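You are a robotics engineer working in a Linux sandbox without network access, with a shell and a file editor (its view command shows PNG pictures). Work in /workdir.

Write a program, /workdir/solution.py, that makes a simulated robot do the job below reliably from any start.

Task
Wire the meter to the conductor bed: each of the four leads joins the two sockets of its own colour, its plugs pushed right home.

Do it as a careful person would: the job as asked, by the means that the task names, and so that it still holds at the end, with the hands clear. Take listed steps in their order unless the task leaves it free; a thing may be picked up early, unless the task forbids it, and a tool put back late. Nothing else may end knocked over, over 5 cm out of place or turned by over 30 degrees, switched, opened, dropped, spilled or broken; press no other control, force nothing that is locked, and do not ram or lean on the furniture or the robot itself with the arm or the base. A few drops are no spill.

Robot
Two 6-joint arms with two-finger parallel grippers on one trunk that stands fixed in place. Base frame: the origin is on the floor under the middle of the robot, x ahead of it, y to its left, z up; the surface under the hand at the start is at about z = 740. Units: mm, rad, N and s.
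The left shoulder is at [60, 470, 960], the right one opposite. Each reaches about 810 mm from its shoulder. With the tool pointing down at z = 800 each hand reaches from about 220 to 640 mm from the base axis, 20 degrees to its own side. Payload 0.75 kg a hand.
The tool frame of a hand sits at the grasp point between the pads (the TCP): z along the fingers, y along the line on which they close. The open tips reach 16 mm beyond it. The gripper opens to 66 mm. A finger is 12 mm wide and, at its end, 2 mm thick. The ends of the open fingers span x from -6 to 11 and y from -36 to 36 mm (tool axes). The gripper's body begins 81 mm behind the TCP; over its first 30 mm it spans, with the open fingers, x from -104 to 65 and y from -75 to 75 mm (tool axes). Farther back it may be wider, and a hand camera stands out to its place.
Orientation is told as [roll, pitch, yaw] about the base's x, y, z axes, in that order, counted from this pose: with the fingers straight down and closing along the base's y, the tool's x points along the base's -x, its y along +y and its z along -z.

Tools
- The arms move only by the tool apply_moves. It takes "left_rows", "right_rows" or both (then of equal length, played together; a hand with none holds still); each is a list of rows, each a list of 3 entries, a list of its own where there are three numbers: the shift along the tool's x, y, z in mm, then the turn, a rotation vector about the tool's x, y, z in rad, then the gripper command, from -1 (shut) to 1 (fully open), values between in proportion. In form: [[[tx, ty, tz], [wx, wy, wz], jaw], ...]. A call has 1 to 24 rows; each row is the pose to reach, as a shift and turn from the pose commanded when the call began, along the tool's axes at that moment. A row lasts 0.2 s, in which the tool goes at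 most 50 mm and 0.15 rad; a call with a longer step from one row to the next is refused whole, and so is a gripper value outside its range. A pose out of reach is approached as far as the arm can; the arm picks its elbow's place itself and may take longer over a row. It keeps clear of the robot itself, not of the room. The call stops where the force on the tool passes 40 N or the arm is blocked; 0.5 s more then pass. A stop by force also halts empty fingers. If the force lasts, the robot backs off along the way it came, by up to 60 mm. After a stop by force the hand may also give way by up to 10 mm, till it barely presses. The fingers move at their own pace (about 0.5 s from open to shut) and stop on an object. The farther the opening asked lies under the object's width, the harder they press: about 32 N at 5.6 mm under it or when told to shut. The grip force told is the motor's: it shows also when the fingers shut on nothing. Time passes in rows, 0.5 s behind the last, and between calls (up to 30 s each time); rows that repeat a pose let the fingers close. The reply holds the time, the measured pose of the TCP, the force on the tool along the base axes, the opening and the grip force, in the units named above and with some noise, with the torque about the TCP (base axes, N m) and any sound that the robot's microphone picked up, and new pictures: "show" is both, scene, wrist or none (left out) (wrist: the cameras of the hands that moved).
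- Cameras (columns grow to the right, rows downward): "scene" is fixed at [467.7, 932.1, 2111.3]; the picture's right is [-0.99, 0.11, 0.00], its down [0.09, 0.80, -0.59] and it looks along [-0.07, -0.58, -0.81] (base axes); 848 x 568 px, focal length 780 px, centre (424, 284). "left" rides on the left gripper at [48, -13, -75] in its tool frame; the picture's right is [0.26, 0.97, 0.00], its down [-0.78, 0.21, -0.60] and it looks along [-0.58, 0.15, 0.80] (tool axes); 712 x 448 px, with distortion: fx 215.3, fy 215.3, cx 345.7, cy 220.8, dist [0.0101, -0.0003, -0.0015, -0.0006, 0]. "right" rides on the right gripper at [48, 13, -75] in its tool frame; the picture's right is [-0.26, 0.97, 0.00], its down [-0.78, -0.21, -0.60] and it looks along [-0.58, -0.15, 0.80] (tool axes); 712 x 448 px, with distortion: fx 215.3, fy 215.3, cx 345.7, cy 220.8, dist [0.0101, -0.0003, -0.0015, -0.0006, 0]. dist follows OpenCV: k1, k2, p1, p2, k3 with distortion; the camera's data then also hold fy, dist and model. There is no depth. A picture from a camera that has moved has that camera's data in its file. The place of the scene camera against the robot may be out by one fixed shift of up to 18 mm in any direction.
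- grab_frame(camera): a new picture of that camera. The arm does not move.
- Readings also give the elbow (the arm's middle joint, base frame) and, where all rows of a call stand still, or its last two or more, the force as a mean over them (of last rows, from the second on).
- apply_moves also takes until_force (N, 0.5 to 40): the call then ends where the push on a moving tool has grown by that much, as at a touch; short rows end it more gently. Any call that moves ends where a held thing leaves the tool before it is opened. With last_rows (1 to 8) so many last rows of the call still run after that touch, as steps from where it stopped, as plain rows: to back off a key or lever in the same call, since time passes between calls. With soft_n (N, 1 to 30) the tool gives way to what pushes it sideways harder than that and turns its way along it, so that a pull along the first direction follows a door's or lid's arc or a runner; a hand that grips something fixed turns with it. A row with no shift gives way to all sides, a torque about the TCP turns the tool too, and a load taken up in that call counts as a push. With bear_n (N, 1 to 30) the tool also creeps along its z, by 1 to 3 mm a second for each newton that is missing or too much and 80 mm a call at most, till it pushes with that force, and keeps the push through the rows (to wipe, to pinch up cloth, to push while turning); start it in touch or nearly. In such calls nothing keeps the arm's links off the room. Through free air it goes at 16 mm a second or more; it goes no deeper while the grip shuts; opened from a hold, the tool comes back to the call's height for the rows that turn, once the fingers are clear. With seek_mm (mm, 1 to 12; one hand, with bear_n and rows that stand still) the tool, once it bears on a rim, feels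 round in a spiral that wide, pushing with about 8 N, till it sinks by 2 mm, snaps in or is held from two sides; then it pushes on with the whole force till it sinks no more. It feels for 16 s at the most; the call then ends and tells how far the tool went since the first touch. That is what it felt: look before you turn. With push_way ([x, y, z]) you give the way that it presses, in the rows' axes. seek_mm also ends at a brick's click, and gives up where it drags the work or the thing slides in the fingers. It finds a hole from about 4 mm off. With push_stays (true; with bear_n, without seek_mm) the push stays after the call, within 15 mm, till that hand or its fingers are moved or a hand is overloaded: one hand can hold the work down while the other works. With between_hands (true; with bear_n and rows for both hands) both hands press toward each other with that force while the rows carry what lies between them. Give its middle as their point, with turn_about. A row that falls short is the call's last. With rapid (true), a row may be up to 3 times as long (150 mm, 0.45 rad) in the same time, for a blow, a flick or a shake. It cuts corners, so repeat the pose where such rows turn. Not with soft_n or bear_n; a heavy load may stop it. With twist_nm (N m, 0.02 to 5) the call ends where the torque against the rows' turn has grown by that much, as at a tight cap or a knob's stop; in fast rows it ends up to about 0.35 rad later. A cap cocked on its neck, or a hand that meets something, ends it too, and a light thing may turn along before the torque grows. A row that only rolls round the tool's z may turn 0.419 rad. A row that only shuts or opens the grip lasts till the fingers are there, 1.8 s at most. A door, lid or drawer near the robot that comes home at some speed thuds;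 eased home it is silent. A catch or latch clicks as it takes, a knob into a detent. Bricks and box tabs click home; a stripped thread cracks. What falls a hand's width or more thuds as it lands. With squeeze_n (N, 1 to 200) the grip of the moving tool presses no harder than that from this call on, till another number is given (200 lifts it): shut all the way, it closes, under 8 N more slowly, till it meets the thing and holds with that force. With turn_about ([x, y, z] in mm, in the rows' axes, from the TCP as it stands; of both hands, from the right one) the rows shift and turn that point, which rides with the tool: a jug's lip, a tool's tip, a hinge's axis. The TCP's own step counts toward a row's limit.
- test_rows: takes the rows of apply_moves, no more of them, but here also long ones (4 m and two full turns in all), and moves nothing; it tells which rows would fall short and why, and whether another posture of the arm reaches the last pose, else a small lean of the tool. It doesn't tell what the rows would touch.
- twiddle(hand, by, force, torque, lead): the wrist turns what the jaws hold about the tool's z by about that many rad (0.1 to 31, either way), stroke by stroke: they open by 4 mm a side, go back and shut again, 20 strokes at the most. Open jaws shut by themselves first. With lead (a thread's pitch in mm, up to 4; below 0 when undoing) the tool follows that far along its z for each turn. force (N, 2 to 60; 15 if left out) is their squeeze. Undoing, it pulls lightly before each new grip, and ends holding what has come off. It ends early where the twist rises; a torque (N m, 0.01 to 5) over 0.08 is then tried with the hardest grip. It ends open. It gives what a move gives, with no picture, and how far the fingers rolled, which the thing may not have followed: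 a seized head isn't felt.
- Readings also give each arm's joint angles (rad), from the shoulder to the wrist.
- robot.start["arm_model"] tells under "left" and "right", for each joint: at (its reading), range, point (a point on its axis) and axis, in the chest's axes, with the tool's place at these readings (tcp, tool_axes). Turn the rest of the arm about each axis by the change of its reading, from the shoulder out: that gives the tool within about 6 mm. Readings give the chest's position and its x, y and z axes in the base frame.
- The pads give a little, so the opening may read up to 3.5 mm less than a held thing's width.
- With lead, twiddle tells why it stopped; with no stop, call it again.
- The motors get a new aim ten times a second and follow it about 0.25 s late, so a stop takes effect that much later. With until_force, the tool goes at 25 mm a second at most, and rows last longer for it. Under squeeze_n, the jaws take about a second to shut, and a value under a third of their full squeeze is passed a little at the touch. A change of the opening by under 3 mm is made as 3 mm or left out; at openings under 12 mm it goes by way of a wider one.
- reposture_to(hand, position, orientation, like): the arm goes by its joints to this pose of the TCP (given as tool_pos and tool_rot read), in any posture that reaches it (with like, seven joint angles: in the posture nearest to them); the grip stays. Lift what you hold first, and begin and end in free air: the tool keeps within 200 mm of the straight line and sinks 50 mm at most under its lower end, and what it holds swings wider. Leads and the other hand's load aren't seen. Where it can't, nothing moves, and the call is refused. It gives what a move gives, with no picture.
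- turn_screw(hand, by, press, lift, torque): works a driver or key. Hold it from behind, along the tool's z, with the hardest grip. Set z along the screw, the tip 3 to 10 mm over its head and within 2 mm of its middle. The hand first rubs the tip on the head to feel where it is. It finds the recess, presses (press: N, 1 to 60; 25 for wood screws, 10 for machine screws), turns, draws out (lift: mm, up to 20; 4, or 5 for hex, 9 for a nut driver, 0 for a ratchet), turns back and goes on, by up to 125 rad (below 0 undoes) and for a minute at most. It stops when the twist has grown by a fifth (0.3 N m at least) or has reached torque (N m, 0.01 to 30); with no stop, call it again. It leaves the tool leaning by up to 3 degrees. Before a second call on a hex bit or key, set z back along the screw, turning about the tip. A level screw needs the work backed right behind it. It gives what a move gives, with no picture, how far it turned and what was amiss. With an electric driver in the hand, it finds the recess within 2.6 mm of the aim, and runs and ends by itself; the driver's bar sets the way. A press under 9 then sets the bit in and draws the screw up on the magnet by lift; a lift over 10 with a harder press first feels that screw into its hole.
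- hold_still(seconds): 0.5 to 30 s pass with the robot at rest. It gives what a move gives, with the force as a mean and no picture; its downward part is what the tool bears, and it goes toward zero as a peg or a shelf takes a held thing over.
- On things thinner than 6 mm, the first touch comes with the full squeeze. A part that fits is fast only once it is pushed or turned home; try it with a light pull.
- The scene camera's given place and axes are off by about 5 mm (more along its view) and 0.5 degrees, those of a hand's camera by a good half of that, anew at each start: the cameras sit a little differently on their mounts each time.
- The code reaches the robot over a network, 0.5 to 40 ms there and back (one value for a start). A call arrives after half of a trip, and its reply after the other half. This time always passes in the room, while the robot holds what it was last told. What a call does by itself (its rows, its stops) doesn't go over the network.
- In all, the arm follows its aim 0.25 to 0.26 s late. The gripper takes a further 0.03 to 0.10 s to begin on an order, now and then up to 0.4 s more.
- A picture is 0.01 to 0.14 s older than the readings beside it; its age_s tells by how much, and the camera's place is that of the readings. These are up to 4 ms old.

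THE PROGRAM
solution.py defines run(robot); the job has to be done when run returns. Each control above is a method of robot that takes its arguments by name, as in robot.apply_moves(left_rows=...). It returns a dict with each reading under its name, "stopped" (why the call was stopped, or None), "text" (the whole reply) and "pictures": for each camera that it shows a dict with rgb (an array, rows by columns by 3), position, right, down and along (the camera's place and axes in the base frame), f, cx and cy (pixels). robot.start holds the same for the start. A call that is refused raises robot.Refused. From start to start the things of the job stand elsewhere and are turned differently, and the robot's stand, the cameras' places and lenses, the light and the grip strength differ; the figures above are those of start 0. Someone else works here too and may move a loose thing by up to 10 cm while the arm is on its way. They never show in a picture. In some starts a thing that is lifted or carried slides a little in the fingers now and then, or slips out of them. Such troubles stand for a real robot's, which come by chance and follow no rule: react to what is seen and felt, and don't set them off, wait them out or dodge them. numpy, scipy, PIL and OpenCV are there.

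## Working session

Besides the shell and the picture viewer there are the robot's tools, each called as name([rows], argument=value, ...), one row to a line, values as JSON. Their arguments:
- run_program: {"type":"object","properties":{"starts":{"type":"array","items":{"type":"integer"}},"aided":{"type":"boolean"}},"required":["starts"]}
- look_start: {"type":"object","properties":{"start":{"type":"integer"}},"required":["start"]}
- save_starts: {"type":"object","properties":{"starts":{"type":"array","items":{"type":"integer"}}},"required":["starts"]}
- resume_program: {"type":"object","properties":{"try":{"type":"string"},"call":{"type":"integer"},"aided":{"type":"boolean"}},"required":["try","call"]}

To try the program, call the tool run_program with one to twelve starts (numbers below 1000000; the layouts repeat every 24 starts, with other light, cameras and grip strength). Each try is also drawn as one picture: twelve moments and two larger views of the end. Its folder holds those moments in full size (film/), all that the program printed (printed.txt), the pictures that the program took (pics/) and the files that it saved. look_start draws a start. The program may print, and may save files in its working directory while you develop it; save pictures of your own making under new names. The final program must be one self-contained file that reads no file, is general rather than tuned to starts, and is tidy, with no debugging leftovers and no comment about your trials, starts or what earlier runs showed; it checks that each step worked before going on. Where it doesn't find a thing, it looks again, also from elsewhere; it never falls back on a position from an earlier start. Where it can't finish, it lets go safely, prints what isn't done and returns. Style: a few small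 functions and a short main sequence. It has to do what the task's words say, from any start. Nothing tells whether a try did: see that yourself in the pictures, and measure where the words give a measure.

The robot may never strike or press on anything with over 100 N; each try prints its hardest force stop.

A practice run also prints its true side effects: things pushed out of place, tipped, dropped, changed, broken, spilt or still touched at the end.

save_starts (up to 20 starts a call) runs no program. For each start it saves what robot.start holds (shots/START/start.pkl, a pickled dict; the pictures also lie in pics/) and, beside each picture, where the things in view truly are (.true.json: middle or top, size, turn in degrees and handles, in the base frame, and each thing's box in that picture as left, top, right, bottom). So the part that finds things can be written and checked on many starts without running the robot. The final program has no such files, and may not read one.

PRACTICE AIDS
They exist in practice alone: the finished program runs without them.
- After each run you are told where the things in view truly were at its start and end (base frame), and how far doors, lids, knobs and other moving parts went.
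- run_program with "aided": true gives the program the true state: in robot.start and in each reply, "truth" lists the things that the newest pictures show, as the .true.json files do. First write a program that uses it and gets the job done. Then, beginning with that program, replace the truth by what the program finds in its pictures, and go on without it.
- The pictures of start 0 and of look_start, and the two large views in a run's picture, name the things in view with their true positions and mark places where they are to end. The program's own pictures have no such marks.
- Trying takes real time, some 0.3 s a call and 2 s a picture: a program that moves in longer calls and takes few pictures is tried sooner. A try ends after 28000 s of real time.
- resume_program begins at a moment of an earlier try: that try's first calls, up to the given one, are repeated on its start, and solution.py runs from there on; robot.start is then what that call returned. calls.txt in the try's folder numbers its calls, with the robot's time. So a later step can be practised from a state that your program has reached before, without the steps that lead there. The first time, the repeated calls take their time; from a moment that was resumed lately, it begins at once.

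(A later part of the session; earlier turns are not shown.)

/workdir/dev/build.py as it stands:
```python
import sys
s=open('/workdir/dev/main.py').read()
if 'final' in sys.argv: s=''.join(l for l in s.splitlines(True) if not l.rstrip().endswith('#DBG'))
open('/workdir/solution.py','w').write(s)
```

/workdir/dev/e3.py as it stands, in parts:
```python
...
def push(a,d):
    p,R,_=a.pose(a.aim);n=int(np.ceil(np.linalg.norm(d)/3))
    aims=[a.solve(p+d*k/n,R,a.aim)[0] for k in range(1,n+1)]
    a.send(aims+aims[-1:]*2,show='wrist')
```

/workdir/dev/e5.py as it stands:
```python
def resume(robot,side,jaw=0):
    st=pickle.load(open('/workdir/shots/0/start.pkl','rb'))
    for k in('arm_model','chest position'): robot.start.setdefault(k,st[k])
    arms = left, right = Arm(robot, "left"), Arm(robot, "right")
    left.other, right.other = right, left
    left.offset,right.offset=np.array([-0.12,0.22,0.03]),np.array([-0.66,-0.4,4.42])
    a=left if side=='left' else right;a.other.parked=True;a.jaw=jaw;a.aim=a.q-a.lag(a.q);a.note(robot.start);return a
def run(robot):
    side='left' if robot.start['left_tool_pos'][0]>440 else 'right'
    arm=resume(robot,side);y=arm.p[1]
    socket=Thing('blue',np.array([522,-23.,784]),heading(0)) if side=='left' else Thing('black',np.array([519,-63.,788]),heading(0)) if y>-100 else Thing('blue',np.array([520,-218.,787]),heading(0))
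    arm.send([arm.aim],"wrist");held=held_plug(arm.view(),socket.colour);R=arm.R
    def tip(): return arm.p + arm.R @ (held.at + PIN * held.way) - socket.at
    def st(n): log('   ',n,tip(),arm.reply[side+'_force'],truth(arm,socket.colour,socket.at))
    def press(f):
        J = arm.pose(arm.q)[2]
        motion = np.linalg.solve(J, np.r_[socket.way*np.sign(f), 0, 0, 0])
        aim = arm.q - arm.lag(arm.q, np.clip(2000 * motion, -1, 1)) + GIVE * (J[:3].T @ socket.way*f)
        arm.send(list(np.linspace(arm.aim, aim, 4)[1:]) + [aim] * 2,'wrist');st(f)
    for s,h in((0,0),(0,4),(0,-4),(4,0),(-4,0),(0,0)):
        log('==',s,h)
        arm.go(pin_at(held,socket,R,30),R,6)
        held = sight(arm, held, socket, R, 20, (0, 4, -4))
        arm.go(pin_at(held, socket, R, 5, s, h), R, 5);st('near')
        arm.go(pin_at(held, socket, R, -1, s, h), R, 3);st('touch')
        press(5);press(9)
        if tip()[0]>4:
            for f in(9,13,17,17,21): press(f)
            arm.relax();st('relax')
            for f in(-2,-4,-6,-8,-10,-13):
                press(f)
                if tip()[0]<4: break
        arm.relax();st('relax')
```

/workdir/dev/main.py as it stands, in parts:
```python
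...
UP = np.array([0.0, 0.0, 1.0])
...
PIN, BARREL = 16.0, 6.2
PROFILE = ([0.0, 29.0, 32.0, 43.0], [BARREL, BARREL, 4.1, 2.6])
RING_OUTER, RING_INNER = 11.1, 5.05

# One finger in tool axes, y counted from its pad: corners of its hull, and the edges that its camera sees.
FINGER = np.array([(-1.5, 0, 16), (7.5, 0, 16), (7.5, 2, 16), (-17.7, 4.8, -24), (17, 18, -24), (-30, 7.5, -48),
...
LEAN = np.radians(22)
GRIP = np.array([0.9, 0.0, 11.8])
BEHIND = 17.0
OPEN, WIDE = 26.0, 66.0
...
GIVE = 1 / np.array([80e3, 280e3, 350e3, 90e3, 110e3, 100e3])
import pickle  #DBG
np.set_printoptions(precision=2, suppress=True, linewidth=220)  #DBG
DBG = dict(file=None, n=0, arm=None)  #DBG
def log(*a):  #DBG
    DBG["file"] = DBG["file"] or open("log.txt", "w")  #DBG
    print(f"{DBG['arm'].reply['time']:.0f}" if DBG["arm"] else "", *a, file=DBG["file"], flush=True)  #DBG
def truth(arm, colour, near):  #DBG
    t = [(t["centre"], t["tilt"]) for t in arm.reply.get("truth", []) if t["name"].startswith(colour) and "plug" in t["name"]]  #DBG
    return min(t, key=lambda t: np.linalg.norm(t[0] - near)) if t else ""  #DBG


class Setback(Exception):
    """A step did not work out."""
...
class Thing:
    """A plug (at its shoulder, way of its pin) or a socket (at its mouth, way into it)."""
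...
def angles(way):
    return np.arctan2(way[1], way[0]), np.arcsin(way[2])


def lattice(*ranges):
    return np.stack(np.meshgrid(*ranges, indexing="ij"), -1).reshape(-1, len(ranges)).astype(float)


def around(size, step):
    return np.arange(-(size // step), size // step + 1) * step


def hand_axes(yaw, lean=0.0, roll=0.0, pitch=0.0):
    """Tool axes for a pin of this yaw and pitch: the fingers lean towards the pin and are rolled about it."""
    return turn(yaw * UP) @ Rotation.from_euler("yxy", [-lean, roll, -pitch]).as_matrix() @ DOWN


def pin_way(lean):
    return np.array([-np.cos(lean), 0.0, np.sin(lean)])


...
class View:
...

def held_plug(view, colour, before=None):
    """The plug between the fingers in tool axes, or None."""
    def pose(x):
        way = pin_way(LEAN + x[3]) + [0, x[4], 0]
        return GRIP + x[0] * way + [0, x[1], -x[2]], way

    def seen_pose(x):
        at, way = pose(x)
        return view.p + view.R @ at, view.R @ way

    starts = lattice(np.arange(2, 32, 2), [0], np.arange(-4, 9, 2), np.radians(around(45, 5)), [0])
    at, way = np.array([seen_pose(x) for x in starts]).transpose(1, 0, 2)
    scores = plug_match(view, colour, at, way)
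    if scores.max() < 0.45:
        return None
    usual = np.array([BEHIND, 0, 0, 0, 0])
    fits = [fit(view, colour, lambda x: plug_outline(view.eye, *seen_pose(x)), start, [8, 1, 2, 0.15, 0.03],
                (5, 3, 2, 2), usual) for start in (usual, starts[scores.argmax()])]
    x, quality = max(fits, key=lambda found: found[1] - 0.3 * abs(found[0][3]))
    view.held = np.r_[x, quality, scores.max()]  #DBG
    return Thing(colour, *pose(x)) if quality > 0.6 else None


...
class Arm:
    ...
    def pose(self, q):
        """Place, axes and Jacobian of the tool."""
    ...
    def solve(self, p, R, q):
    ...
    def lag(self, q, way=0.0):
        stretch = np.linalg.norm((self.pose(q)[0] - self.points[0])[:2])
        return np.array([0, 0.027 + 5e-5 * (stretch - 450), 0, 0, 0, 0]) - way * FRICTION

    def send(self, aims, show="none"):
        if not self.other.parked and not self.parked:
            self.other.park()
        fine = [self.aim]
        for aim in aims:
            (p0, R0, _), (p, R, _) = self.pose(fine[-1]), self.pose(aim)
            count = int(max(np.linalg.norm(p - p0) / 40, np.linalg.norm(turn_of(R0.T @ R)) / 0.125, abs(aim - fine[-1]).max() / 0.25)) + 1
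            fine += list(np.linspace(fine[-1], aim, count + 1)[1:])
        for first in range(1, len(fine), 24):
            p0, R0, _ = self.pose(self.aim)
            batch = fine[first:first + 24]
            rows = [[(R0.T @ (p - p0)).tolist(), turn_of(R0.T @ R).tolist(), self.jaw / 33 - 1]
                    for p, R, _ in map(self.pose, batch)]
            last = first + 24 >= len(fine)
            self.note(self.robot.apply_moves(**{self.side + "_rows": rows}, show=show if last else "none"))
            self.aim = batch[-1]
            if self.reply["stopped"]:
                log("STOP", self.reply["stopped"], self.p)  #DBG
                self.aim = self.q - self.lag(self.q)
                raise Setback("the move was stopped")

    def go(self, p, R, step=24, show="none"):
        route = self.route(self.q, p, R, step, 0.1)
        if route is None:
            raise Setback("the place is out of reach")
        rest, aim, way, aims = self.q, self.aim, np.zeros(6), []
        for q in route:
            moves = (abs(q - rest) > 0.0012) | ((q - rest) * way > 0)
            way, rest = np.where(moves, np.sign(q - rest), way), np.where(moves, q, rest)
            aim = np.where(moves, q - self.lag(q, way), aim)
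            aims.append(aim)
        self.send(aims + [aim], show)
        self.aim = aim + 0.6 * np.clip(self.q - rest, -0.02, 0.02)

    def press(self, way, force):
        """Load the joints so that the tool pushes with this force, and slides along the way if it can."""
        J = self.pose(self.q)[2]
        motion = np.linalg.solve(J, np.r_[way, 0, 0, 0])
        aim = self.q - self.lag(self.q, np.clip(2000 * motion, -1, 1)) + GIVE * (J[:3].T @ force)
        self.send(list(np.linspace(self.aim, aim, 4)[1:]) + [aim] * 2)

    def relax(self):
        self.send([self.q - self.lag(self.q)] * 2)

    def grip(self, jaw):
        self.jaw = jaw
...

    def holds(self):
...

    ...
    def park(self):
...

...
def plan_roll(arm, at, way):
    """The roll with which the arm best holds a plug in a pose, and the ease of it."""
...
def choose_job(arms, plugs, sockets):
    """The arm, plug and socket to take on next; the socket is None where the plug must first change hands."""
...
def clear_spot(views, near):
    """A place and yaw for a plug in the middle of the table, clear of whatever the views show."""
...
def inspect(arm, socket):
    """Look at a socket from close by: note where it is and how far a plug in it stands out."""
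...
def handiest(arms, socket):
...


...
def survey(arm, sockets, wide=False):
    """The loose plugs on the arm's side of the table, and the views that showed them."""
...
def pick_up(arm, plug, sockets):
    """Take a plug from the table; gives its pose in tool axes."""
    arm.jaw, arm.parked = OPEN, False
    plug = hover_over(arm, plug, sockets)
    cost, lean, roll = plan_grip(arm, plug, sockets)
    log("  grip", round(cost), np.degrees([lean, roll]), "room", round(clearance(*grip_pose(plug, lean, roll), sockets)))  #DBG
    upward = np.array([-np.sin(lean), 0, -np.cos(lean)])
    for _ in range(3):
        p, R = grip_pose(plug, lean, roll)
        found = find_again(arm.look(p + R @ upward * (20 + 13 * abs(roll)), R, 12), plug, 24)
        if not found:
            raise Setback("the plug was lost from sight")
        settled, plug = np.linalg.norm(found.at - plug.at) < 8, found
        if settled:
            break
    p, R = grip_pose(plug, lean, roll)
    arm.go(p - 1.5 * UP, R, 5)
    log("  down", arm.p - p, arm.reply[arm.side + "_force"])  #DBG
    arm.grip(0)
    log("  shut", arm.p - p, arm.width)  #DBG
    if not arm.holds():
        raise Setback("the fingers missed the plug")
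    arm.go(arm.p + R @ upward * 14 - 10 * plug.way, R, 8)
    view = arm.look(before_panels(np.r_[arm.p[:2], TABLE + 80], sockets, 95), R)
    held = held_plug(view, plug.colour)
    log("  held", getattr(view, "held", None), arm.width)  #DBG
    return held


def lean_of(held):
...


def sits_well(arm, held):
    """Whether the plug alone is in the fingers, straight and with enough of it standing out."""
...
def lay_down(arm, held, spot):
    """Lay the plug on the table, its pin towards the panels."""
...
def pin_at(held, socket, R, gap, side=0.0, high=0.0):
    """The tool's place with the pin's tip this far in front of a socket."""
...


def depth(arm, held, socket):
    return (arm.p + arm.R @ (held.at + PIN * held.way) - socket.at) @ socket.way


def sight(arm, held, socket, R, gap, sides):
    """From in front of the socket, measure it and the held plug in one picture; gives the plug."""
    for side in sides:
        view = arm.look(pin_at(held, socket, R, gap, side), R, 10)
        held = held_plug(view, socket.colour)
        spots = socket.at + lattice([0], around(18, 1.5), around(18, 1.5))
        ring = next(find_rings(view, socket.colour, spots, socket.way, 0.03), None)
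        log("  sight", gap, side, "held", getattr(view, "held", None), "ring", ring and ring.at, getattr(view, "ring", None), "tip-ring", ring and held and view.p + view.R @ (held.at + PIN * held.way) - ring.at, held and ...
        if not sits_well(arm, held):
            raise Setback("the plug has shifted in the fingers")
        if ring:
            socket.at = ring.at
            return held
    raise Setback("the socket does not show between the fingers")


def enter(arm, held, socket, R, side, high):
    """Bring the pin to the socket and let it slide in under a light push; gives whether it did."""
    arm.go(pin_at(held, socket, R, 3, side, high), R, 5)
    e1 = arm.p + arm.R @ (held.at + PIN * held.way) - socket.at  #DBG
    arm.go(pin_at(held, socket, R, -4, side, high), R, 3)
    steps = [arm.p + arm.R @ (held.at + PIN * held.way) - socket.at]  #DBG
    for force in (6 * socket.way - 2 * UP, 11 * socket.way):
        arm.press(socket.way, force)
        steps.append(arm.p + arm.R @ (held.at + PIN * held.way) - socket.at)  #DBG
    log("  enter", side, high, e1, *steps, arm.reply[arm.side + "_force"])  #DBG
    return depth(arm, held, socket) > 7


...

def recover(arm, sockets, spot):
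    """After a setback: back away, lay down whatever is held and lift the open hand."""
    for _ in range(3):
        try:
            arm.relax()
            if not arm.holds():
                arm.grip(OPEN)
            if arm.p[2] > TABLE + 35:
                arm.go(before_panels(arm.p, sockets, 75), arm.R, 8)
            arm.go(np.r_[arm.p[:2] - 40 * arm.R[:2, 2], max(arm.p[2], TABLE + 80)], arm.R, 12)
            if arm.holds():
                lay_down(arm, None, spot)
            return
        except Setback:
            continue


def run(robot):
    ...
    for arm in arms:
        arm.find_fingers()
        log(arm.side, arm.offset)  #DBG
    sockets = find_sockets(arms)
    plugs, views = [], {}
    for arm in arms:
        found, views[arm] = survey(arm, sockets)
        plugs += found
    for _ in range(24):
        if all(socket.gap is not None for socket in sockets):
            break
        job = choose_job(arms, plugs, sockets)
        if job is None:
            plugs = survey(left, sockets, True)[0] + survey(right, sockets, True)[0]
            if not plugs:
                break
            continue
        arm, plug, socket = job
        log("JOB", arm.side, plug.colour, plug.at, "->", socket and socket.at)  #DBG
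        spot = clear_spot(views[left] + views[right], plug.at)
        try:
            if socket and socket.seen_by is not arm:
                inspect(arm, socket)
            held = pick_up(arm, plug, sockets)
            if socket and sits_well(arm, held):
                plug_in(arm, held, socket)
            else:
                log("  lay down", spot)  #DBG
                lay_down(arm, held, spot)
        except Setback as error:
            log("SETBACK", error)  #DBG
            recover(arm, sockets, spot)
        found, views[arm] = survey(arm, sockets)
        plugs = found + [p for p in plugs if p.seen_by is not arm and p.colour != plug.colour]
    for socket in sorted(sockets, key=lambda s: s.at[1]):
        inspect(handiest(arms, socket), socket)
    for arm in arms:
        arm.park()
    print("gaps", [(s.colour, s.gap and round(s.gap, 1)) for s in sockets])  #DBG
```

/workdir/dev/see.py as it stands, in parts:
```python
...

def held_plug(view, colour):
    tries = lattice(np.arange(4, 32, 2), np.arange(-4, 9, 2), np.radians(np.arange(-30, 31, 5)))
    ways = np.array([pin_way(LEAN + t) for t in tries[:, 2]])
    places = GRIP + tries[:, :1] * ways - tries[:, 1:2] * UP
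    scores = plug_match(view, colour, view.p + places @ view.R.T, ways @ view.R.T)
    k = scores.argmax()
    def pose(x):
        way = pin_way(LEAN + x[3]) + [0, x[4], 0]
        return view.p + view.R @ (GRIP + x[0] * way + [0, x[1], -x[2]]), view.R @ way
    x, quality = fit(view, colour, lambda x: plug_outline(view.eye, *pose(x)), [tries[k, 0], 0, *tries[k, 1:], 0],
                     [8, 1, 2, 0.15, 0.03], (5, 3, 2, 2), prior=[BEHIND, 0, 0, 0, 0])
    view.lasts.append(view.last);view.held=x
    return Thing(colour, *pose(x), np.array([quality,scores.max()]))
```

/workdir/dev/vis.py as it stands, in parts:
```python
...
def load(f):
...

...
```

```bash
cd /workdir; cat $(ls -td runs/*/ | head -1)/log.txt | cut -c1-230
```

```text
76 == 0 0
79   sight 20 0 held [13.06  0.46  0.42 -0.08  0.01  1.    0.87] ring [519.37 -64.1  786.99] [ 1.    0.72 -0.1 ] tip-ring [-21.92   2.18  -4.63] [-0.   -0.01  0.01] ([477.0, -74.0, 780.0], 90)
81     near [-6.   -0.69 -2.67] [-9.2, -10.2, 3.2] ([493.0, -76.0, 782.0], 90)
82     touch [ 2.63 -0.23 -0.17] [-10.9, -10.5, 1.2] ([501.0, -75.0, 784.0], 91)
84     5 [ 2.98 -0.6  -0.92] [-9.8, -5.8, 1.3] ([502.0, -75.0, 783.0], 90)
85     9 [ 4.34 -1.11 -1.72] [-11.6, -5.1, -0.6] ([503.0, -76.0, 782.0], 90)
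87     9 [ 5.44 -0.97 -2.02] [-15.2, -8.3, 0.5] ([504.0, -76.0, 782.0], 90)
88     13 [ 9.12 -1.39 -2.04] [-17.1, -7.7, -1.4] ([508.0, -76.0, 782.0], 90)
90     17 [12.14 -1.73 -2.18] [-24.0, -10.4, 0.7] ([511.0, -76.0, 782.0], 90)
91     17 [13.32 -1.89 -2.14] [-14.6, 0.7, 1.2] ([512.0, -76.0, 782.0], 90)
93     21 [18.17 -1.8  -1.9 ] [-17.1, 0.4, -1.1] ([517.0, -76.0, 782.0], 89)
94     relax [18.61 -0.41 -1.89] [-1.6, -0.7, 0.8] ([517.0, -75.0, 782.0], 90)
96     -2 [18.45 -0.29 -1.66] [15.1, 13.9, -3.9] ([517.0, -76.0, 782.0], 90)
97     -4 [18.38 -0.07 -1.56] [17.6, 14.4, -5.9] ([517.0, -76.0, 782.0], 90)
99     -6 [18.32  0.1  -1.53] [18.5, 14.4, -4.6] ([517.0, -75.0, 782.0], 90)
100     -8 [18.24  0.27 -1.07] [15.6, 9.3, -5.8] ([517.0, -75.0, 782.0], 90)
102     -10 [17.28  0.44 -1.18] [20.5, 12.5, -3.2] ([516.0, -75.0, 782.0], 91)
103     -13 [15.06  0.69 -1.34] [20.2, 10.1, -3.5] ([514.0, -75.0, 782.0], 91)
104     relax [14.96 -0.17 -1.53] [-3.7, -2.8, -0.7] ([514.0, -75.0, 782.0], 91)
104 == 0 4
108   sight 20 0 held [13.09  0.34  0.62 -0.06  0.    0.96  0.84] ring [520.8  -64.5  786.83] [ 1.    0.62 -0.07] tip-ring [-20.73  -1.16  -0.2 ] [-0.   -0.01 -0.01] ([480.0, -77.0, 784.0], 89)
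110     near [-5.97  2.02  3.59] [-9.6, -12.4, 1.3] ([494.0, -74.0, 788.0], 89)
111     touch [ 0.01 -0.03  5.01] [-9.7, -9.9, 3.5] ([500.0, -75.0, 789.0], 90)
112     5 [ 1.17 -1.04  4.79] [-6.4, -3.3, 3.0] ([501.0, -76.0, 789.0], 90)
114     9 [ 1.24 -1.3   4.6 ] [-19.9, -12.9, 1.2] ([501.0, -76.0, 789.0], 89)
115     relax [-0.74 -3.68  0.07] [11.0, 11.8, -3.3] ([499.0, -79.0, 784.0], 89)
115 == 0 -4
118   sight 20 0 held [12.95  0.23  0.61 -0.06  0.    0.96  0.8 ] ring [519.82 -64.32 787.29] [ 1.    0.68 -0.1 ] tip-ring [-20.4    0.7    0.74] [-0.   -0.01 -0.  ] ([479.0, -75.0, 785.0], 90)
119     near [-4.41  0.6  -3.49] [-10.5, -11.8, 1.9] ([495.0, -75.0, 781.0], 90)
120     touch [ 1.59 -0.   -4.29] [-10.5, -12.6, 2.0] ([501.0, -75.0, 780.0], 90)
122     5 [ 5.87 -0.82 -2.25] [-4.6, -1.1, 1.9] ([505.0, -75.0, 782.0], 90)
124     9 [ 7.31 -1.26 -2.31] [-19.4, -11.5, -0.2] ([506.0, -76.0, 782.0], 89)
125     9 [10.5  -1.3  -2.54] [-11.4, -5.1, 0.6] ([510.0, -76.0, 782.0], 89)
127     13 [11.24 -1.43 -2.49] [-21.7, -10.2, 0.5] ([510.0, -76.0, 782.0], 89)
128     17 [12.19 -1.96 -2.75] [-21.2, -6.4, 2.4] ([511.0, -76.0, 783.0], 89)
130     17 [12.53 -1.94 -2.8 ] [-21.2, -5.5, 2.3] ([511.0, -76.0, 783.0], 88)
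131     21 [13.79 -2.11 -2.72] [-23.3, -4.8, 2.2] ([513.0, -75.0, 783.0], 88)
132     relax [13.76 -0.75 -2.58] [2.8, 3.7, 0.0] ([513.0, -75.0, 783.0], 88)
134     -2 [13.63 -0.7  -2.37] [12.1, 11.0, -5.9] ([512.0, -75.0, 783.0], 88)
135     -4 [13.63 -0.6  -2.27] [14.2, 10.8, -7.2] ([512.0, -75.0, 783.0], 88)
137     -6 [12.58 -0.65 -2.6 ] [4.0, -1.2, -8.7] ([511.0, -75.0, 783.0], 88)
138     -8 [12.38 -0.45 -2.6 ] [16.5, 9.6, -6.9] ([511.0, -75.0, 783.0], 88)
140     -10 [ 6.26  0.12 -2.82] [6.6, 0.8, -0.4] ([505.0, -75.0, 783.0], 87)
142     -13 [-27.29  28.26  -6.23] [10.4, 11.1, -3.8] ([472.0, -48.0, 780.0], 87)
142     relax [-27.29  28.16  -6.23] [6.8, 8.1, -1.3] ([472.0, -48.0, 780.0], 87)
142 == 4 0
145   sight 20 0 held [12.92  0.38  0.21 -0.08 -0.01  0.93  0.79] ring [520.94 -64.6  786.56] [ 0.94  0.66 -0.08] tip-ring [-19.57  -0.25   2.02] [-0.   -0.02  0.01] ([481.0, -76.0, 786.0], 90)
147     near [-4.32  4.62  0.37] [-10.1, -11.6, 2.3] ([496.0, -71.0, 784.0], 91)
148     touch [0.58 4.89 0.57] [-11.2, -12.5, 2.0] ([501.0, -70.0, 784.0], 90)
150     5 [ 0.76  5.23 -0.69] [-7.1, -3.3, 2.1] ([501.0, -70.0, 783.0], 90)
151     9 [ 0.9   4.88 -0.95] [-9.0, 0.7, 3.4] ([501.0, -70.0, 783.0], 90)
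152     relax [ 0.91  5.01 -2.45] [8.7, 9.9, -2.1] ([501.0, -70.0, 781.0], 90)
152 == -4 0
155   sight 20 0 held [12.81  0.75  0.91 -0.07 -0.    0.92  0.8 ] ring [520.71 -64.27 786.66] [ 1.    0.62 -0.07] tip-ring [-19.95  -0.24   0.74] [-0.   -0.01  0.  ] ([480.0, -76.0, 784.0], 90)
157     near [-4.22 -3.12  0.33] [-10.5, -12.9, 1.5] ([496.0, -79.0, 784.0], 91)
158     touch [-0.21 -3.99  0.46] [-6.8, -6.0, 3.4] ([500.0, -80.0, 784.0], 91)
160     5 [ 0.86 -5.66  0.07] [-14.1, -11.9, 2.1] ([501.0, -81.0, 784.0], 90)
162     9 [ 1.06 -5.88 -0.03] [-9.4, 1.4, 4.7] ([501.0, -81.0, 784.0], 90)
162     relax [ 1.06 -4.8   0.17] [-3.2, -3.0, -1.3] ([501.0, -80.0, 784.0], 90)
162 == 0 0
165   sight 20 0 held [13.08  0.4   0.58 -0.08 -0.    0.93  0.77] ring [520.36 -64.2  786.91] [ 0.97  0.67 -0.08] tip-ring [-18.1    0.32   0.46] [-0.   -0.01  0.01] ([482.0, -76.0, 784.0], 91)
167     near [-6.1   1.08  0.86] [-10.9, -11.6, 1.8] ([493.0, -74.0, 785.0], 91)
168     touch [-0.59  0.29 -0.01] [-9.1, -10.4, 2.0] ([499.0, -75.0, 784.0], 91)
170     5 [ 1.49 -1.36  0.33] [-10.4, -6.7, 1.8] ([501.0, -76.0, 784.0], 90)
171     9 [ 1.58 -1.44 -0.1 ] [-6.0, 2.5, 2.7] ([501.0, -76.0, 784.0], 90)
172     relax [ 1.65 -1.14  0.03] [-8.3, -8.5, -1.0] ([501.0, -76.0, 784.0], 90)
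```

```bash
cd /workdir
python3 - <<'E'
s=open('dev/e5.py').read()
i=s.index("    for s,h in")
s=s[:i]+'''    for s,h in((0,-2),(0,-2),(0,-2),(0,-2)):
        log('==',s,h)
        arm.go(pin_at(held,socket,R,30),R,6)
        held = sight(arm, held, socket, R, 20, (0, 4, -4))
        arm.go(pin_at(held, socket, R, 5, s, h), R, 5);st('near')
        arm.go(pin_at(held, socket, R, -1, s, h), R, 3);st('touch')
        press(6);press(12)
        if tip()[0]>4:
            try:
                for f in(16,18,20,22,24,26,28,31,34): press(f)
            except Setback: st('stop')
            arm.relax();st('relax')
        arm.relax();st('relax')
'''
s=s.replace("arm.reply[side+'_force'],truth","arm.reply[side+'_force'],arm.reply[side+'_grasp_force'],{k:v for k,v in arm.reply.items() if 'sound' in k or 'hear' in k},truth").replace("[aim] * 2,'wrist')","[aim] * 2,'wrist' if f in(12,20,28) else 'none')")
s+="    log(arm.reply['text'],list(arm.reply))\n"
open('dev/e5.py','w').write(s)
E
cat dev/main.py dev/e5.py > solution.py
```

```text
(no output)
```

resume_program(try="013_start0", call=30, aided=true)

```text
start 0: the program ran to its end; ended at 160 s after 59 calls; force stops 0; side effects: ohm black lead b is still touched; picture: runs/018_start0/film.png
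truly, at the start (base frame, mm): blue meter lead middle [406.0, 169.0, 743.0]; blue banana plug middle [389.0, 11.0, 746.0], turned 97.0 degrees; blue banana plug middle [443.0, 14.0, 746.0], turned 143.0 degrees; red meter lead middle [227.0, 230.0, 743.0]; red banana plug middle [222.0, 70.0, 746.0], turned 69.0 degrees; red banana plug middle [276.0, 78.0, 746.0], turned 88.0 degrees; black meter lead middle [337.0, -324.0, 744.0]; black banana plug middle [412.0, -182.0, 746.0], turned 54.0 degrees; black banana plug middle [453.0, -215.0, 746.0], turned -171.0 degrees; yellow meter lead middle [335.0, -230.0, 744.0]; yellow banana plug middle [249.0, -94.0, 746.0], turned -153.0 degrees; yellow banana plug middle [300.0, -77.0, 746.0], turned -158.0 degrees
truly, at the end (base frame, mm): blue meter lead middle [406.0, 169.0, 743.0]; blue banana plug middle [389.0, 11.0, 746.0], turned 97.0 degrees; blue banana plug middle [443.0, 14.0, 746.0], turned 143.0 degrees; red meter lead middle [227.0, 230.0, 743.0]; red banana plug middle [276.0, 78.0, 746.0], turned 88.0 degrees; black meter lead middle [349.0, -123.0, 752.0]; black banana plug middle [462.0, -166.0, 746.0], turned 58.0 degrees; black banana plug middle [517.0, -75.0, 782.0], turned 37.0 degrees; yellow meter lead middle [331.0, -232.0, 743.0]; yellow banana plug middle [250.0, -94.0, 746.0], turned -31.0 degrees; yellow banana plug middle [301.0, -77.0, 746.0], turned 23.0 degrees
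```

```bash
cd /workdir; cat $(ls -td runs/*/ | head -1)/log.txt | cut -c1-630
```

```text
76 == 0 -2
79   sight 20 0 held [12.55  0.44  1.12 -0.05 -0.    1.    0.85] ring [519.4  -64.23 786.91] [ 1.    0.85 -0.11] tip-ring [-22.36   3.9   -5.44] [-0.   -0.01 -0.01] ([477.0, -72.0, 779.0], 91)
80     near [-5.19 -1.14 -4.84] [-10.4, -12.0, 2.2] 32.2 {} ([494.0, -76.0, 779.0], 90)
82     touch [ 2.01 -1.11 -2.54] [-11.2, -12.9, 1.8] 32.6 {} ([501.0, -76.0, 782.0], 90)
83     6 [ 4.45 -0.79 -2.21] [-7.8, -2.8, 3.2] 31.7 {} ([504.0, -76.0, 782.0], 90)
85     12 [ 7.28 -1.11 -2.12] [-5.5, 2.8, -0.2] 32.3 {} ([507.0, -76.0, 782.0], 91)
86     16 [10.63 -1.85 -1.86] [-18.2, -7.0, -0.6] 32.2 {} ([510.0, -76.0, 782.0], 90)
88     18 [12.21 -1.62 -2.12] [-17.5, -2.2, 0.7] 32.2 {} ([512.0, -76.0, 782.0], 90)
89     20 [13.1  -1.77 -1.95] [-27.6, -10.1, 1.0] 32.3 {} ([513.0, -76.0, 782.0], 90)
91     22 [16.36 -1.85 -1.55] [-18.8, -1.2, -2.3] 31.9 {'heard': 'snap'} ([516.0, -76.0, 782.0], 90)
92     24 [17.57 -2.08 -1.85] [-19.0, 1.1, 2.8] 32.6 {} ([517.0, -76.0, 782.0], 90)
94 STOP stopped in row 5 (right hand): the arm was blocked; the commanded pose is now the measured one [506.2 -65.1 795.9]
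94     stop [17.99 -0.41 -1.31] [3.9, 5.2, 0.1] 32.0 {} ([517.0, -75.0, 782.0], 90)
95     relax [17.89 -0.41 -1.31] [3.3, 4.5, 1.2] 32.4 {} ([517.0, -75.0, 782.0], 90)
96     relax [17.89 -0.41 -1.31] [3.1, 5.0, 0.6] 32.1 {} ([517.0, -75.0, 782.0], 90)
96 == 0 -2
99   sight 20 0 held [12.84  0.39  0.82 -0.06  0.01  0.93  0.85] ring [520.47 -64.59 786.82] [ 1.    0.67 -0.08] tip-ring [-21.75  -0.17  -1.67] [-0.    0.   -0.01] ([478.0, -77.0, 782.0], 89)
101     near [-7.09  0.65 -3.3 ] [-10.6, -10.8, 2.0] 32.4 {} ([493.0, -75.0, 781.0], 89)
102     touch [ 0.85  1.01 -1.5 ] [-11.0, -12.9, 1.3] 31.9 {} ([501.0, -75.0, 782.0], 89)
104     6 [ 3.26 -0.46 -1.47] [-9.1, -5.7, -1.0] 32.5 {} ([503.0, -76.0, 782.0], 89)
105     12 [ 4.25 -0.67 -1.67] [-14.8, -5.5, -1.7] 32.3 {} ([504.0, -76.0, 782.0], 89)
107     16 [ 8.97 -1.01 -1.5 ] [-20.8, -8.9, -3.4] 32.4 {} ([509.0, -76.0, 782.0], 89)
108     18 [10.67 -1.01 -1.5 ] [-27.3, -12.4, -0.1] 31.9 {} ([511.0, -76.0, 782.0], 89)
110     20 [12.55 -1.43 -1.66] [-15.9, 1.1, 1.0] 32.6 {} ([512.0, -76.0, 783.0], 88)
112     22 [13.03 -1.56 -1.63] [-27.0, -7.5, 2.3] 31.6 {} ([513.0, -76.0, 783.0], 88)
113     24 [13.53 -1.81 -1.63] [-32.7, -12.1, 0.8] 32.0 {} ([513.0, -75.0, 783.0], 88)
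115 STOP stopped in row 5 (right hand): the arm was blocked; the commanded pose is now the measured one [504.9 -65.2 796.5]
115     stop [15.91  0.14 -1.1 ] [7.1, 8.5, -0.1] 31.6 {'heard': 'snap'} ([516.0, -76.0, 782.0], 89)
116     relax [15.92  0.13 -1.17] [10.2, 11.3, 0.5] 31.6 {} ([516.0, -76.0, 782.0], 89)
117     relax [15.92  0.19 -1.17] [3.2, 3.6, -0.4] 31.3 {} ([516.0, -76.0, 782.0], 89)
117 == 0 -2
120   sight 20 0 held [12.88  0.93  0.48 -0.05  0.01  0.89  0.84] ring [520.61 -64.28 786.78] [ 1.    0.6  -0.07] tip-ring [-21.08  -1.18  -1.82] [-0.   -0.   -0.02] ([479.0, -77.0, 783.0], 88)
122     near [-5.72  0.88 -1.63] [-10.4, -11.2, 1.3] 32.5 {} ([494.0, -75.0, 782.0], 89)
123     touch [ 0.38  0.02 -1.13] [-10.9, -11.9, 1.9] 32.0 {} ([500.0, -76.0, 783.0], 89)
125     6 [ 3.39 -0.26 -1.5 ] [-7.6, -3.9, 0.8] 32.0 {} ([503.0, -76.0, 783.0], 89)
126     12 [ 4.98 -0.46 -1.7 ] [-15.1, -6.7, -0.4] 32.3 {} ([505.0, -76.0, 783.0], 89)
128     16 [ 9.83 -0.7  -1.63] [-13.7, -1.9, -1.4] 32.4 {} ([510.0, -76.0, 782.0], 89)
129     18 [11.03 -0.87 -1.83] [-22.4, -8.2, 1.7] 32.3 {} ([511.0, -76.0, 782.0], 89)
131     20 [11.83 -0.97 -1.63] [-28.3, -12.6, 2.1] 31.9 {} ([512.0, -76.0, 782.0], 89)
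132     22 [12.12 -1.07 -1.66] [-24.3, -6.3, 0.6] 31.8 {} ([512.0, -76.0, 782.0], 89)
134     24 [12.48 -1.28 -1.89] [-29.1, -9.9, 1.3] 31.7 {} ([512.0, -76.0, 783.0], 89)
136     26 [16.82 -1.58 -1.79] [-28.3, -7.3, -2.7] 32.5 {'heard': 'snap'} ([517.0, -76.0, 782.0], 89)
137 STOP stopped in row 4 (right hand): the arm was blocked; the commanded pose is now the measured one [506.4 -65.2 796.6]
137     stop [17.41  0.39 -1.42] [6.7, 7.2, 0.0] 32.2 {} ([517.0, -76.0, 782.0], 89)
138     relax [17.41  0.39 -1.42] [7.9, 8.6, 1.2] 32.2 {} ([517.0, -76.0, 782.0], 89)
138     relax [17.31  0.39 -1.42] [6.7, 7.6, 0.8] 32.0 {} ([517.0, -76.0, 782.0], 89)
138 == 0 -2
142   sight 20 0 held [12.73  0.53  0.04 -0.05  0.01  0.89  0.85] ring [520.5  -64.39 786.67] [ 1.    0.66 -0.09] tip-ring [-21.6    0.4   -1.12] [-0.    0.   -0.02] ([478.0, -76.0, 783.0], 88)
144     near [-5.31 -0.72 -1.99] [-7.3, -6.7, 3.2] 32.0 {} ([495.0, -77.0, 783.0], 88)
145     touch [ 0.36 -0.25 -2.45] [-10.4, -12.0, 1.5] 31.4 {} ([500.0, -76.0, 782.0], 88)
146     6 [ 2.99 -0.63 -1.89] [-13.8, -10.5, 0.3] 32.0 {} ([503.0, -76.0, 783.0], 88)
148     12 [ 6.03 -0.72 -1.96] [-17.4, -7.7, -0.7] 31.8 {} ([506.0, -76.0, 783.0], 89)
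150     16 [10.22 -0.82 -1.5 ] [-12.5, 0.1, 0.1] 32.4 {} ([510.0, -76.0, 783.0], 88)
151     18 [11.42 -0.79 -1.6 ] [-22.7, -7.4, 1.7] 32.5 {} ([511.0, -76.0, 783.0], 88)
153     20 [11.89 -0.94 -1.69] [-28.0, -9.9, 3.7] 32.4 {} ([511.0, -76.0, 783.0], 88)
154     22 [12.39 -1.21 -1.59] [-27.3, -8.5, 1.5] 31.9 {} ([512.0, -76.0, 783.0], 88)
156     24 [13.43 -0.99 -1.59] [-19.8, 2.1, 2.8] 32.2 {} ([513.0, -75.0, 783.0], 88)
157     26 [17.1  -1.63 -1.69] [-32.7, -11.5, -0.1] 31.9 {'heard': 'snap'} ([517.0, -75.0, 782.0], 88)
158 STOP stopped in row 3 (right hand): the arm was blocked; the commanded pose is now the measured one [506.1 -64.9 796.7]
158     stop [17.4   0.41 -1.29] [5.5, 7.0, 0.6] 31.9 {} ([517.0, -75.0, 782.0], 89)
159     relax [17.3   0.41 -1.29] [6.4, 7.2, 1.0] 32.1 {} ([517.0, -75.0, 782.0], 89)
160     relax [17.3   0.37 -1.29] [5.4, 6.4, 0.6] 32.4 {} ([517.0, -75.0, 782.0], 89)
160 time: 160.0
left_tool_pos: [316.3, 340.6, 960.7]
left_tool_rot: [-0.003, -0.007, -0.001]
left_force: [-0.1, -0.3, 0.2]
left_ft_torque: [0.01, -0.01, -0.03]
left_width: 0.0
left_grasp_force: 25.1
left_joint angles: [0.466, -0.182, 0.0, 2.11, 0.0, 1.204, 0.463]
left_elbow: [64.0, 468.1, 1266.1]
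right_tool_pos: [506.0, -64.9, 796.7]
right_tool_rot: [0.028, -0.339, -0.019]
right_force: [5.4, 6.4, 0.6]
right_ft_torque: [-0.12, 0.17, -0.08]
right_width: 11.4
right_grasp_force: 32.4
right_joint angles: [0.812, 0.911, 0.0, 1.042, -0.281, 0.953, 0.962]
right_elbow: [248.0, -271.0, 1097.0]
right joints allow a turn about the tool's z of: [2.094, -4.014]
chest position: [0.2, 0.1, 960.1]
chest axes: [[1.0, 0.0, 0.0], [0.0, 1.0, 0.0], [0.0, 0.0, 1.0]]
stops so far: 4 ['stopped', 'text', 'time', 'left_tool_pos', 'left_tool_rot', 'left_force', 'left_ft_torque', 'left_width', 'left_grasp_force', 'left_joint angles', 'left_elbow', 'right_tool_pos', 'right_tool_rot', 'right_force', 'right_ft_torque', 'right_width', 'right_grasp_force', 'right_joint angles', 'right_elbow', "right joints allow a turn about the tool's z of", 'chest position', 'chest axes', 'stops so far', 'truth', 'pictures']
```

```bash
cd /workdir
sed -n 114,142p runs/013_start0/log.txt | cut -c1-330; grep -B3 "lay down" runs/013_start0/log.txt | grep held; grep -E "STOP|SETBACK" runs/013_start0/log.txt | cut -c1-200
```

```text
410 inspect left blue [521.64 -22.74 783.52] seated [516.94 -23.59 782.51  -0.01  -0.01   7.35   0.96   0.93] ring None ([511.0, -25.0, 782.0], 91)
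415 survey left [('blue', array([408., -20.]), -39, array([1.  , 0.8 , 0.13])), ('black', array([287.,  49.]), 42, array([0.81, 0.94, 0.  ])), ('black', array([338.,  37.]), 26, array([1.  , 0.88, 0.  ])), ('blue', array([408., -15.]), -38, array([1.  , 0.92, 0.  ])), ('red', array([278.,  68.]), -81, array([1.  , 0.99, 0.  ])),
415 JOB right blue [408.42 -14.92 746.4 ] -> [ 521.05 -217.65  787.06]
425   again 60 [(array([406.6 ,  -3.19, 744.83]), -41, array([1.  , 0.97, 0.  ]))] ([399.0, -11.0, 746.0], 90)
425   grip 10 [22. 10.] room 49
427   again 24 [(array([402.27,  -1.95, 746.98]), -40, array([1.  , 0.94, 0.  ]))] ([399.0, -11.0, 746.0], 90)
429   down [2.75 0.64 3.06] [-5.0, -10.2, 4.0]
430   shut [2.75 0.84 3.06] 11.4
432   held [13.55 -0.49 -6.13 -0.01 -0.01  1.    0.87] 11.4
432   lay down [330.  -30.  746.4]
445 survey right [('black', array([330.,  73.]), 44, array([1.  , 0.93, 0.51])), ('black', array([298.,  67.]), 41, array([0.96, 0.8 , 0.71])), ('blue', array([358., -70.]), -30, array([1.  , 0.86, 0.  ])), ('red', array([290.,  89.]), -85, array([0.74, 0.95, 0.96])), ('yellow', array([239., -26.]), 113, array([1. , 0.9, 1. ])),
445 JOB right blue [357.57 -70.28 746.4 ] -> [ 521.05 -217.65  787.06]
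450   again 60 [(array([347.77, -66.94, 745.02]), -30, array([1.  , 0.94, 0.  ]))] ([341.0, -79.0, 747.0], 90)
450   grip 0 [22.  0.] room 57
452   again 24 [(array([344.34, -67.47, 746.14]), -29, array([0.96, 0.98, 0.  ]))] ([341.0, -79.0, 747.0], 90)
453   down [ 2.48 -0.32  2.08] [0.4, 3.5, 12.4]
454   shut [2.58 1.28 1.78] 11.4
457   held [15.   -0.23 -4.21 -0.01 -0.01  1.    0.87] 11.4
457   lay down [330.  -30.  746.4]
469 survey right [('black', array([331.,  72.]), 44, array([1.  , 0.91, 0.45])), ('black', array([298.,  67.]), 41, array([0.91, 0.81, 0.71])), ('blue', array([363., -68.]), -27, array([1.  , 0.85, 0.  ])), ('red', array([290.,  89.]), -85, array([0.77, 0.93, 0.83])), ('yellow', array([239., -26.]), 113, array([1.  , 0.94, 1.  ]
469 JOB right blue [362.85 -67.83 746.4 ] -> [ 521.05 -217.65  787.06]
474   again 60 [(array([352.1 , -64.44, 745.44]), -26, array([1.  , 0.95, 0.  ]))] ([346.0, -77.0, 747.0], 90)
474   grip 0 [22.  0.] room 60
475   again 24 [(array([348.88, -64.9 , 746.43]), -26, array([0.96, 0.96, 0.  ]))] ([346.0, -77.0, 747.0], 90)
477   down [ 1.22 -0.1   2.22] [-1.1, -0.1, 9.4]
478   shut [1.22 1.1  2.02] 11.7
481   held [15.28  0.01 -2.31  0.04 -0.    0.92  0.87] 11.7
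485   sight 45 0 held [14.65 -0.19 -1.97  0.02 -0.01  0.96  0.87] ring [ 515.35 -215.97  787.46] [ 1.    0.6  -0.12] tip-ring [-41.92  -2.02  -0.58] [-0.   -0.01  0.01] ([453.0, -231.0, 785.0], 91)
487   sight 20 0 held [14.65  0.11 -1.62  0.04 -0.01  0.92  0.78] ring [ 519.31 -217.22  786.19] [ 1.    0.67 -0.06] tip-ring [-24.76   0.2   -0.03] [-0.   -0.01 -0.02] ([474.0, -229.0, 785.0], 90)
432   held [13.55 -0.49 -6.13 -0.01 -0.01  1.    0.87] 11.4
457   held [15.   -0.23 -4.21 -0.01 -0.01  1.    0.87] 11.4
1175   held [14.61 -0.05 -4.52 -0.04 -0.01  0.96  0.87] 11.4
1433   held [14.63 -0.29 -4.04 -0.03  0.    1.    0.86] 11.4
1838   held [12.65 -0.68 -5.79  0.05  0.    0.93  0.85] 11.4
157 SETBACK the pin does not find the socket
276 SETBACK the pin does not find the socket
566 SETBACK the pin does not find the socket
681 SETBACK the pin does not find the socket
797 SETBACK the pin does not find the socket
912 SETBACK the pin does not find the socket
1029 SETBACK the pin does not find the socket
1144 SETBACK the pin does not find the socket
1287 SETBACK the pin does not find the socket
1404 SETBACK the pin does not find the socket
1544 SETBACK the pin does not find the socket
1660 SETBACK the pin does not find the socket
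1669 STOP stopped in row 1 (right hand): the force on the tool passed its limit at 40 N (the readings are from after the stop); the commanded pose is now the measured one [330.1 -30.6 761.4]
1694 SETBACK the plug has shifted in the fingers
1949 SETBACK the pin does not find the socket
2064 SETBACK the pin does not find the socket
2128 SETBACK the plug has shifted in the fingers
2215 SETBACK the plug has shifted in the fingers
```

```bash
cd /workdir && python3 - <<'E'
s=open('dev/main.py').read()
def rep(a,b,cnt=1):
    global s
    assert a in s,a
    s=s.replace(a,b,cnt)
def between(a,b,new):
    global s
    i=s.index(a);j=s.index(b,i) if b else len(s)
    s=s[:i]+new+s[j:]
rep("import pickle  #DBG","SWING = 9200.0  # the most torque asked of the first joint; with more the arm counts as blocked\nimport pickle  #DBG")
rep("def held_plug(view, colour, before=None):","def held_plug(view, colour):")
between("    def press(self, way, force):","    def relax(self):",'''    def press(self, way, force):
        """Load the joints so that the tool pushes with this force, and slides along the way if it can."""
        J = self.pose(self.q)[2]
        motion = np.linalg.solve(J, np.r_[way, 0, 0, 0])
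        side, torque = np.cross(UP, way), force * way @ J[:3, 0]
        load = force * way - side * (torque - np.clip(torque, -SWING, SWING)) / (side @ J[:3, 0])
        aim = self.q - self.lag(self.q, np.clip(2000 * motion, -1, 1)) + GIVE * (load @ J[:3])
        self.send(list(np.linspace(self.aim, aim, 4)[1:]) + [aim] * 2)

''')
rep("arm.go(p - 1.5 * UP, R, 5)","arm.go(p - 2.5 * UP, R, 5)")
between("def depth(arm, held, socket):","def sight(",'''def tip_of(arm, held, socket):
    """Where the pin's tip is against the socket's mouth: how deep, how far aside and how high."""
    offset = arm.p + arm.R @ (held.at + PIN * held.way) - socket.at
    return np.array([socket.way, np.cross(UP, socket.way), UP]) @ offset


''')
between("def enter(","def recover(",'''def enter(arm, held, socket, R):
    """Try the pin on the likeliest places for the hole; gives whether it slid in under a light push."""
    places = lattice(around(4, 0.5), around(6, 0.5))
    chance = np.exp(-(((places - [0, -1]) / [2.5, 4]) ** 2).sum(1))
    for _ in range(4):
        for gap, step in ((5, 5), (-1, 3)):
            arm.go(pin_at(held, socket, R, gap, *places[chance.argmax()]), R, step)
        tips = []
        e0 = tip_of(arm, held, socket)  #DBG
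        for force in (6, 14, 18):
            arm.press(socket.way, force)
            tips.append(tip_of(arm, held, socket))
            if force == 14 and tips[1][0] < min(6, tips[0][0] + 0.8):
                break
        log("  enter", places[chance.argmax()], e0, *tips, arm.reply[arm.side + "_force"], truth(arm, socket.colour, socket.at))  #DBG
        if tips[-1][0] > 6:
            return True
        chance *= 1 - np.exp(-(np.linalg.norm(places - tips[0][1:], axis=1) / 2.2) ** 4)
        arm.relax()
    return False


def press_home(arm, held, socket):
    """Push harder and harder until the plug snaps in, then let go and look how it sits."""
    for force in (22, 25, 28, 31, 34):
        arm.press(socket.way, force)
        log("  press", force, tip_of(arm, held, socket), arm.reply[arm.side + "_force"], arm.reply.get("heard"), truth(arm, socket.colour, socket.at))  #DBG
        if arm.reply.get("heard") or tip_of(arm, held, socket)[0] > PIN + 3:
            break
    arm.press(socket.way, 20)
    arm.relax()
    log("  home", tip_of(arm, held, socket), arm.reply[arm.side + "_grasp_force"], truth(arm, socket.colour, socket.at))  #DBG
    let_go(arm, socket)


def let_go(arm, socket):
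    arm.grip(OPEN)
    arm.go(arm.p - 40 * arm.R[:, 2], arm.R, 8)
    socket.gap = PIN
    inspect(arm, socket)


def plug_in(arm, held, socket):
    roll = plan_roll(arm, socket.at, socket.way)[1]
    yaw, pitch = angles(socket.way)
    R = hand_axes(yaw, lean_of(held), roll, pitch)
    arm.go(pin_at(held, socket, R, 60, high=25), R)
    for _ in range(3):
        held = sight(arm, held, socket, R, 45, (0, 14, -14))
        R = hand_axes(yaw, lean_of(held), roll, pitch)
        held = sight(arm, held, socket, R, 20, (0, 4, -4))
        if enter(arm, held, socket, R):
            return press_home(arm, held, socket)
    raise Setback("the pin does not find the socket")


def push_again(arm, socket):
    """Take hold of a plug that stands out of its socket and press it home."""
    if not inspect(arm, socket) or socket.gap is None or socket.gap < HOME:
        return
    held = Thing(socket.colour, GRIP + (BEHIND + 2) * pin_way(LEAN), pin_way(LEAN))
    R = hand_axes(angles(socket.way)[0], LEAN, plan_roll(arm, socket.at, socket.way)[1])
    p = pin_at(held, socket, R, socket.gap - PIN, high=-1)
    arm.jaw = OPEN
    arm.go(p - 30 * R[:, 2], R)
    arm.go(p, R, 6)
    arm.grip(0)
    if not arm.holds():
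        raise Setback("the fingers missed the plug")
    press_home(arm, held, socket)


''')
rep("RING_OUTER, RING_INNER = 11.1, 5.05\n","RING_OUTER, RING_INNER = 11.1, 5.05\nHOME = 3.0  # a plug that seems to stand out less than this has snapped in\n")
rep('''                self.aim = self.q - self.lag(self.q)
                raise Setback("the move was stopped")
''','''                self.aim = self.q - self.lag(self.q)
                return False
        return True
''')
rep("        self.send(aims + [aim], show)\n",'        if not self.send(aims + [aim], show):\n            raise Setback("the move was stopped")\n')
between("    for _ in range(24):\n        if all(socket.gap",None,'''    for _ in range(24):
        if left.reply["time"] > LIMIT or right.reply["time"] > LIMIT: break  #DBG
        if all(socket.gap is not None for socket in sockets):
            break
        job = choose_job(arms, plugs, sockets)
        if job is None:
            plugs = survey(left, sockets, True)[0] + survey(right, sockets, True)[0]
            if not plugs:
                break
            continue
        arm, plug, socket = job
        log("JOB", arm.side, plug.colour, plug.at, "->", socket and socket.at)  #DBG
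        spot = clear_spot(views[left] + views[right], plug.at)
        try:
            if socket and socket.seen_by is not arm:
                inspect(arm, socket)
            held = pick_up(arm, plug, sockets)
            if socket and sits_well(arm, held):
                plug_in(arm, held, socket)
                if socket.gap is not None and socket.gap > HOME:
                    push_again(arm, socket)
            else:
                log("  lay down", spot)  #DBG
                lay_down(arm, held, spot)
        except Setback as error:
            log("SETBACK", error)  #DBG
            recover(arm, sockets, spot)
        found, views[arm] = survey(arm, sockets)
        plugs = found + [p for p in plugs if p.seen_by is not arm and p.colour != plug.colour]
    for socket in sorted(sockets, key=lambda s: s.at[1]):
        inspect(handiest(arms, socket), socket)
    for arm in arms:
        arm.park()
    print("gaps", [(s.colour, s.gap and round(float(s.gap), 1)) for s in sockets])  #DBG
''')
rep('DBG = dict(file=None','LIMIT = 560  #DBG\nDBG = dict(file=None')
open('dev/main.py','w').write(s)
E
python3 dev/build.py; python3 -c "import ast;ast.parse(open('solution.py').read())"
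```

```text
(no output)
```

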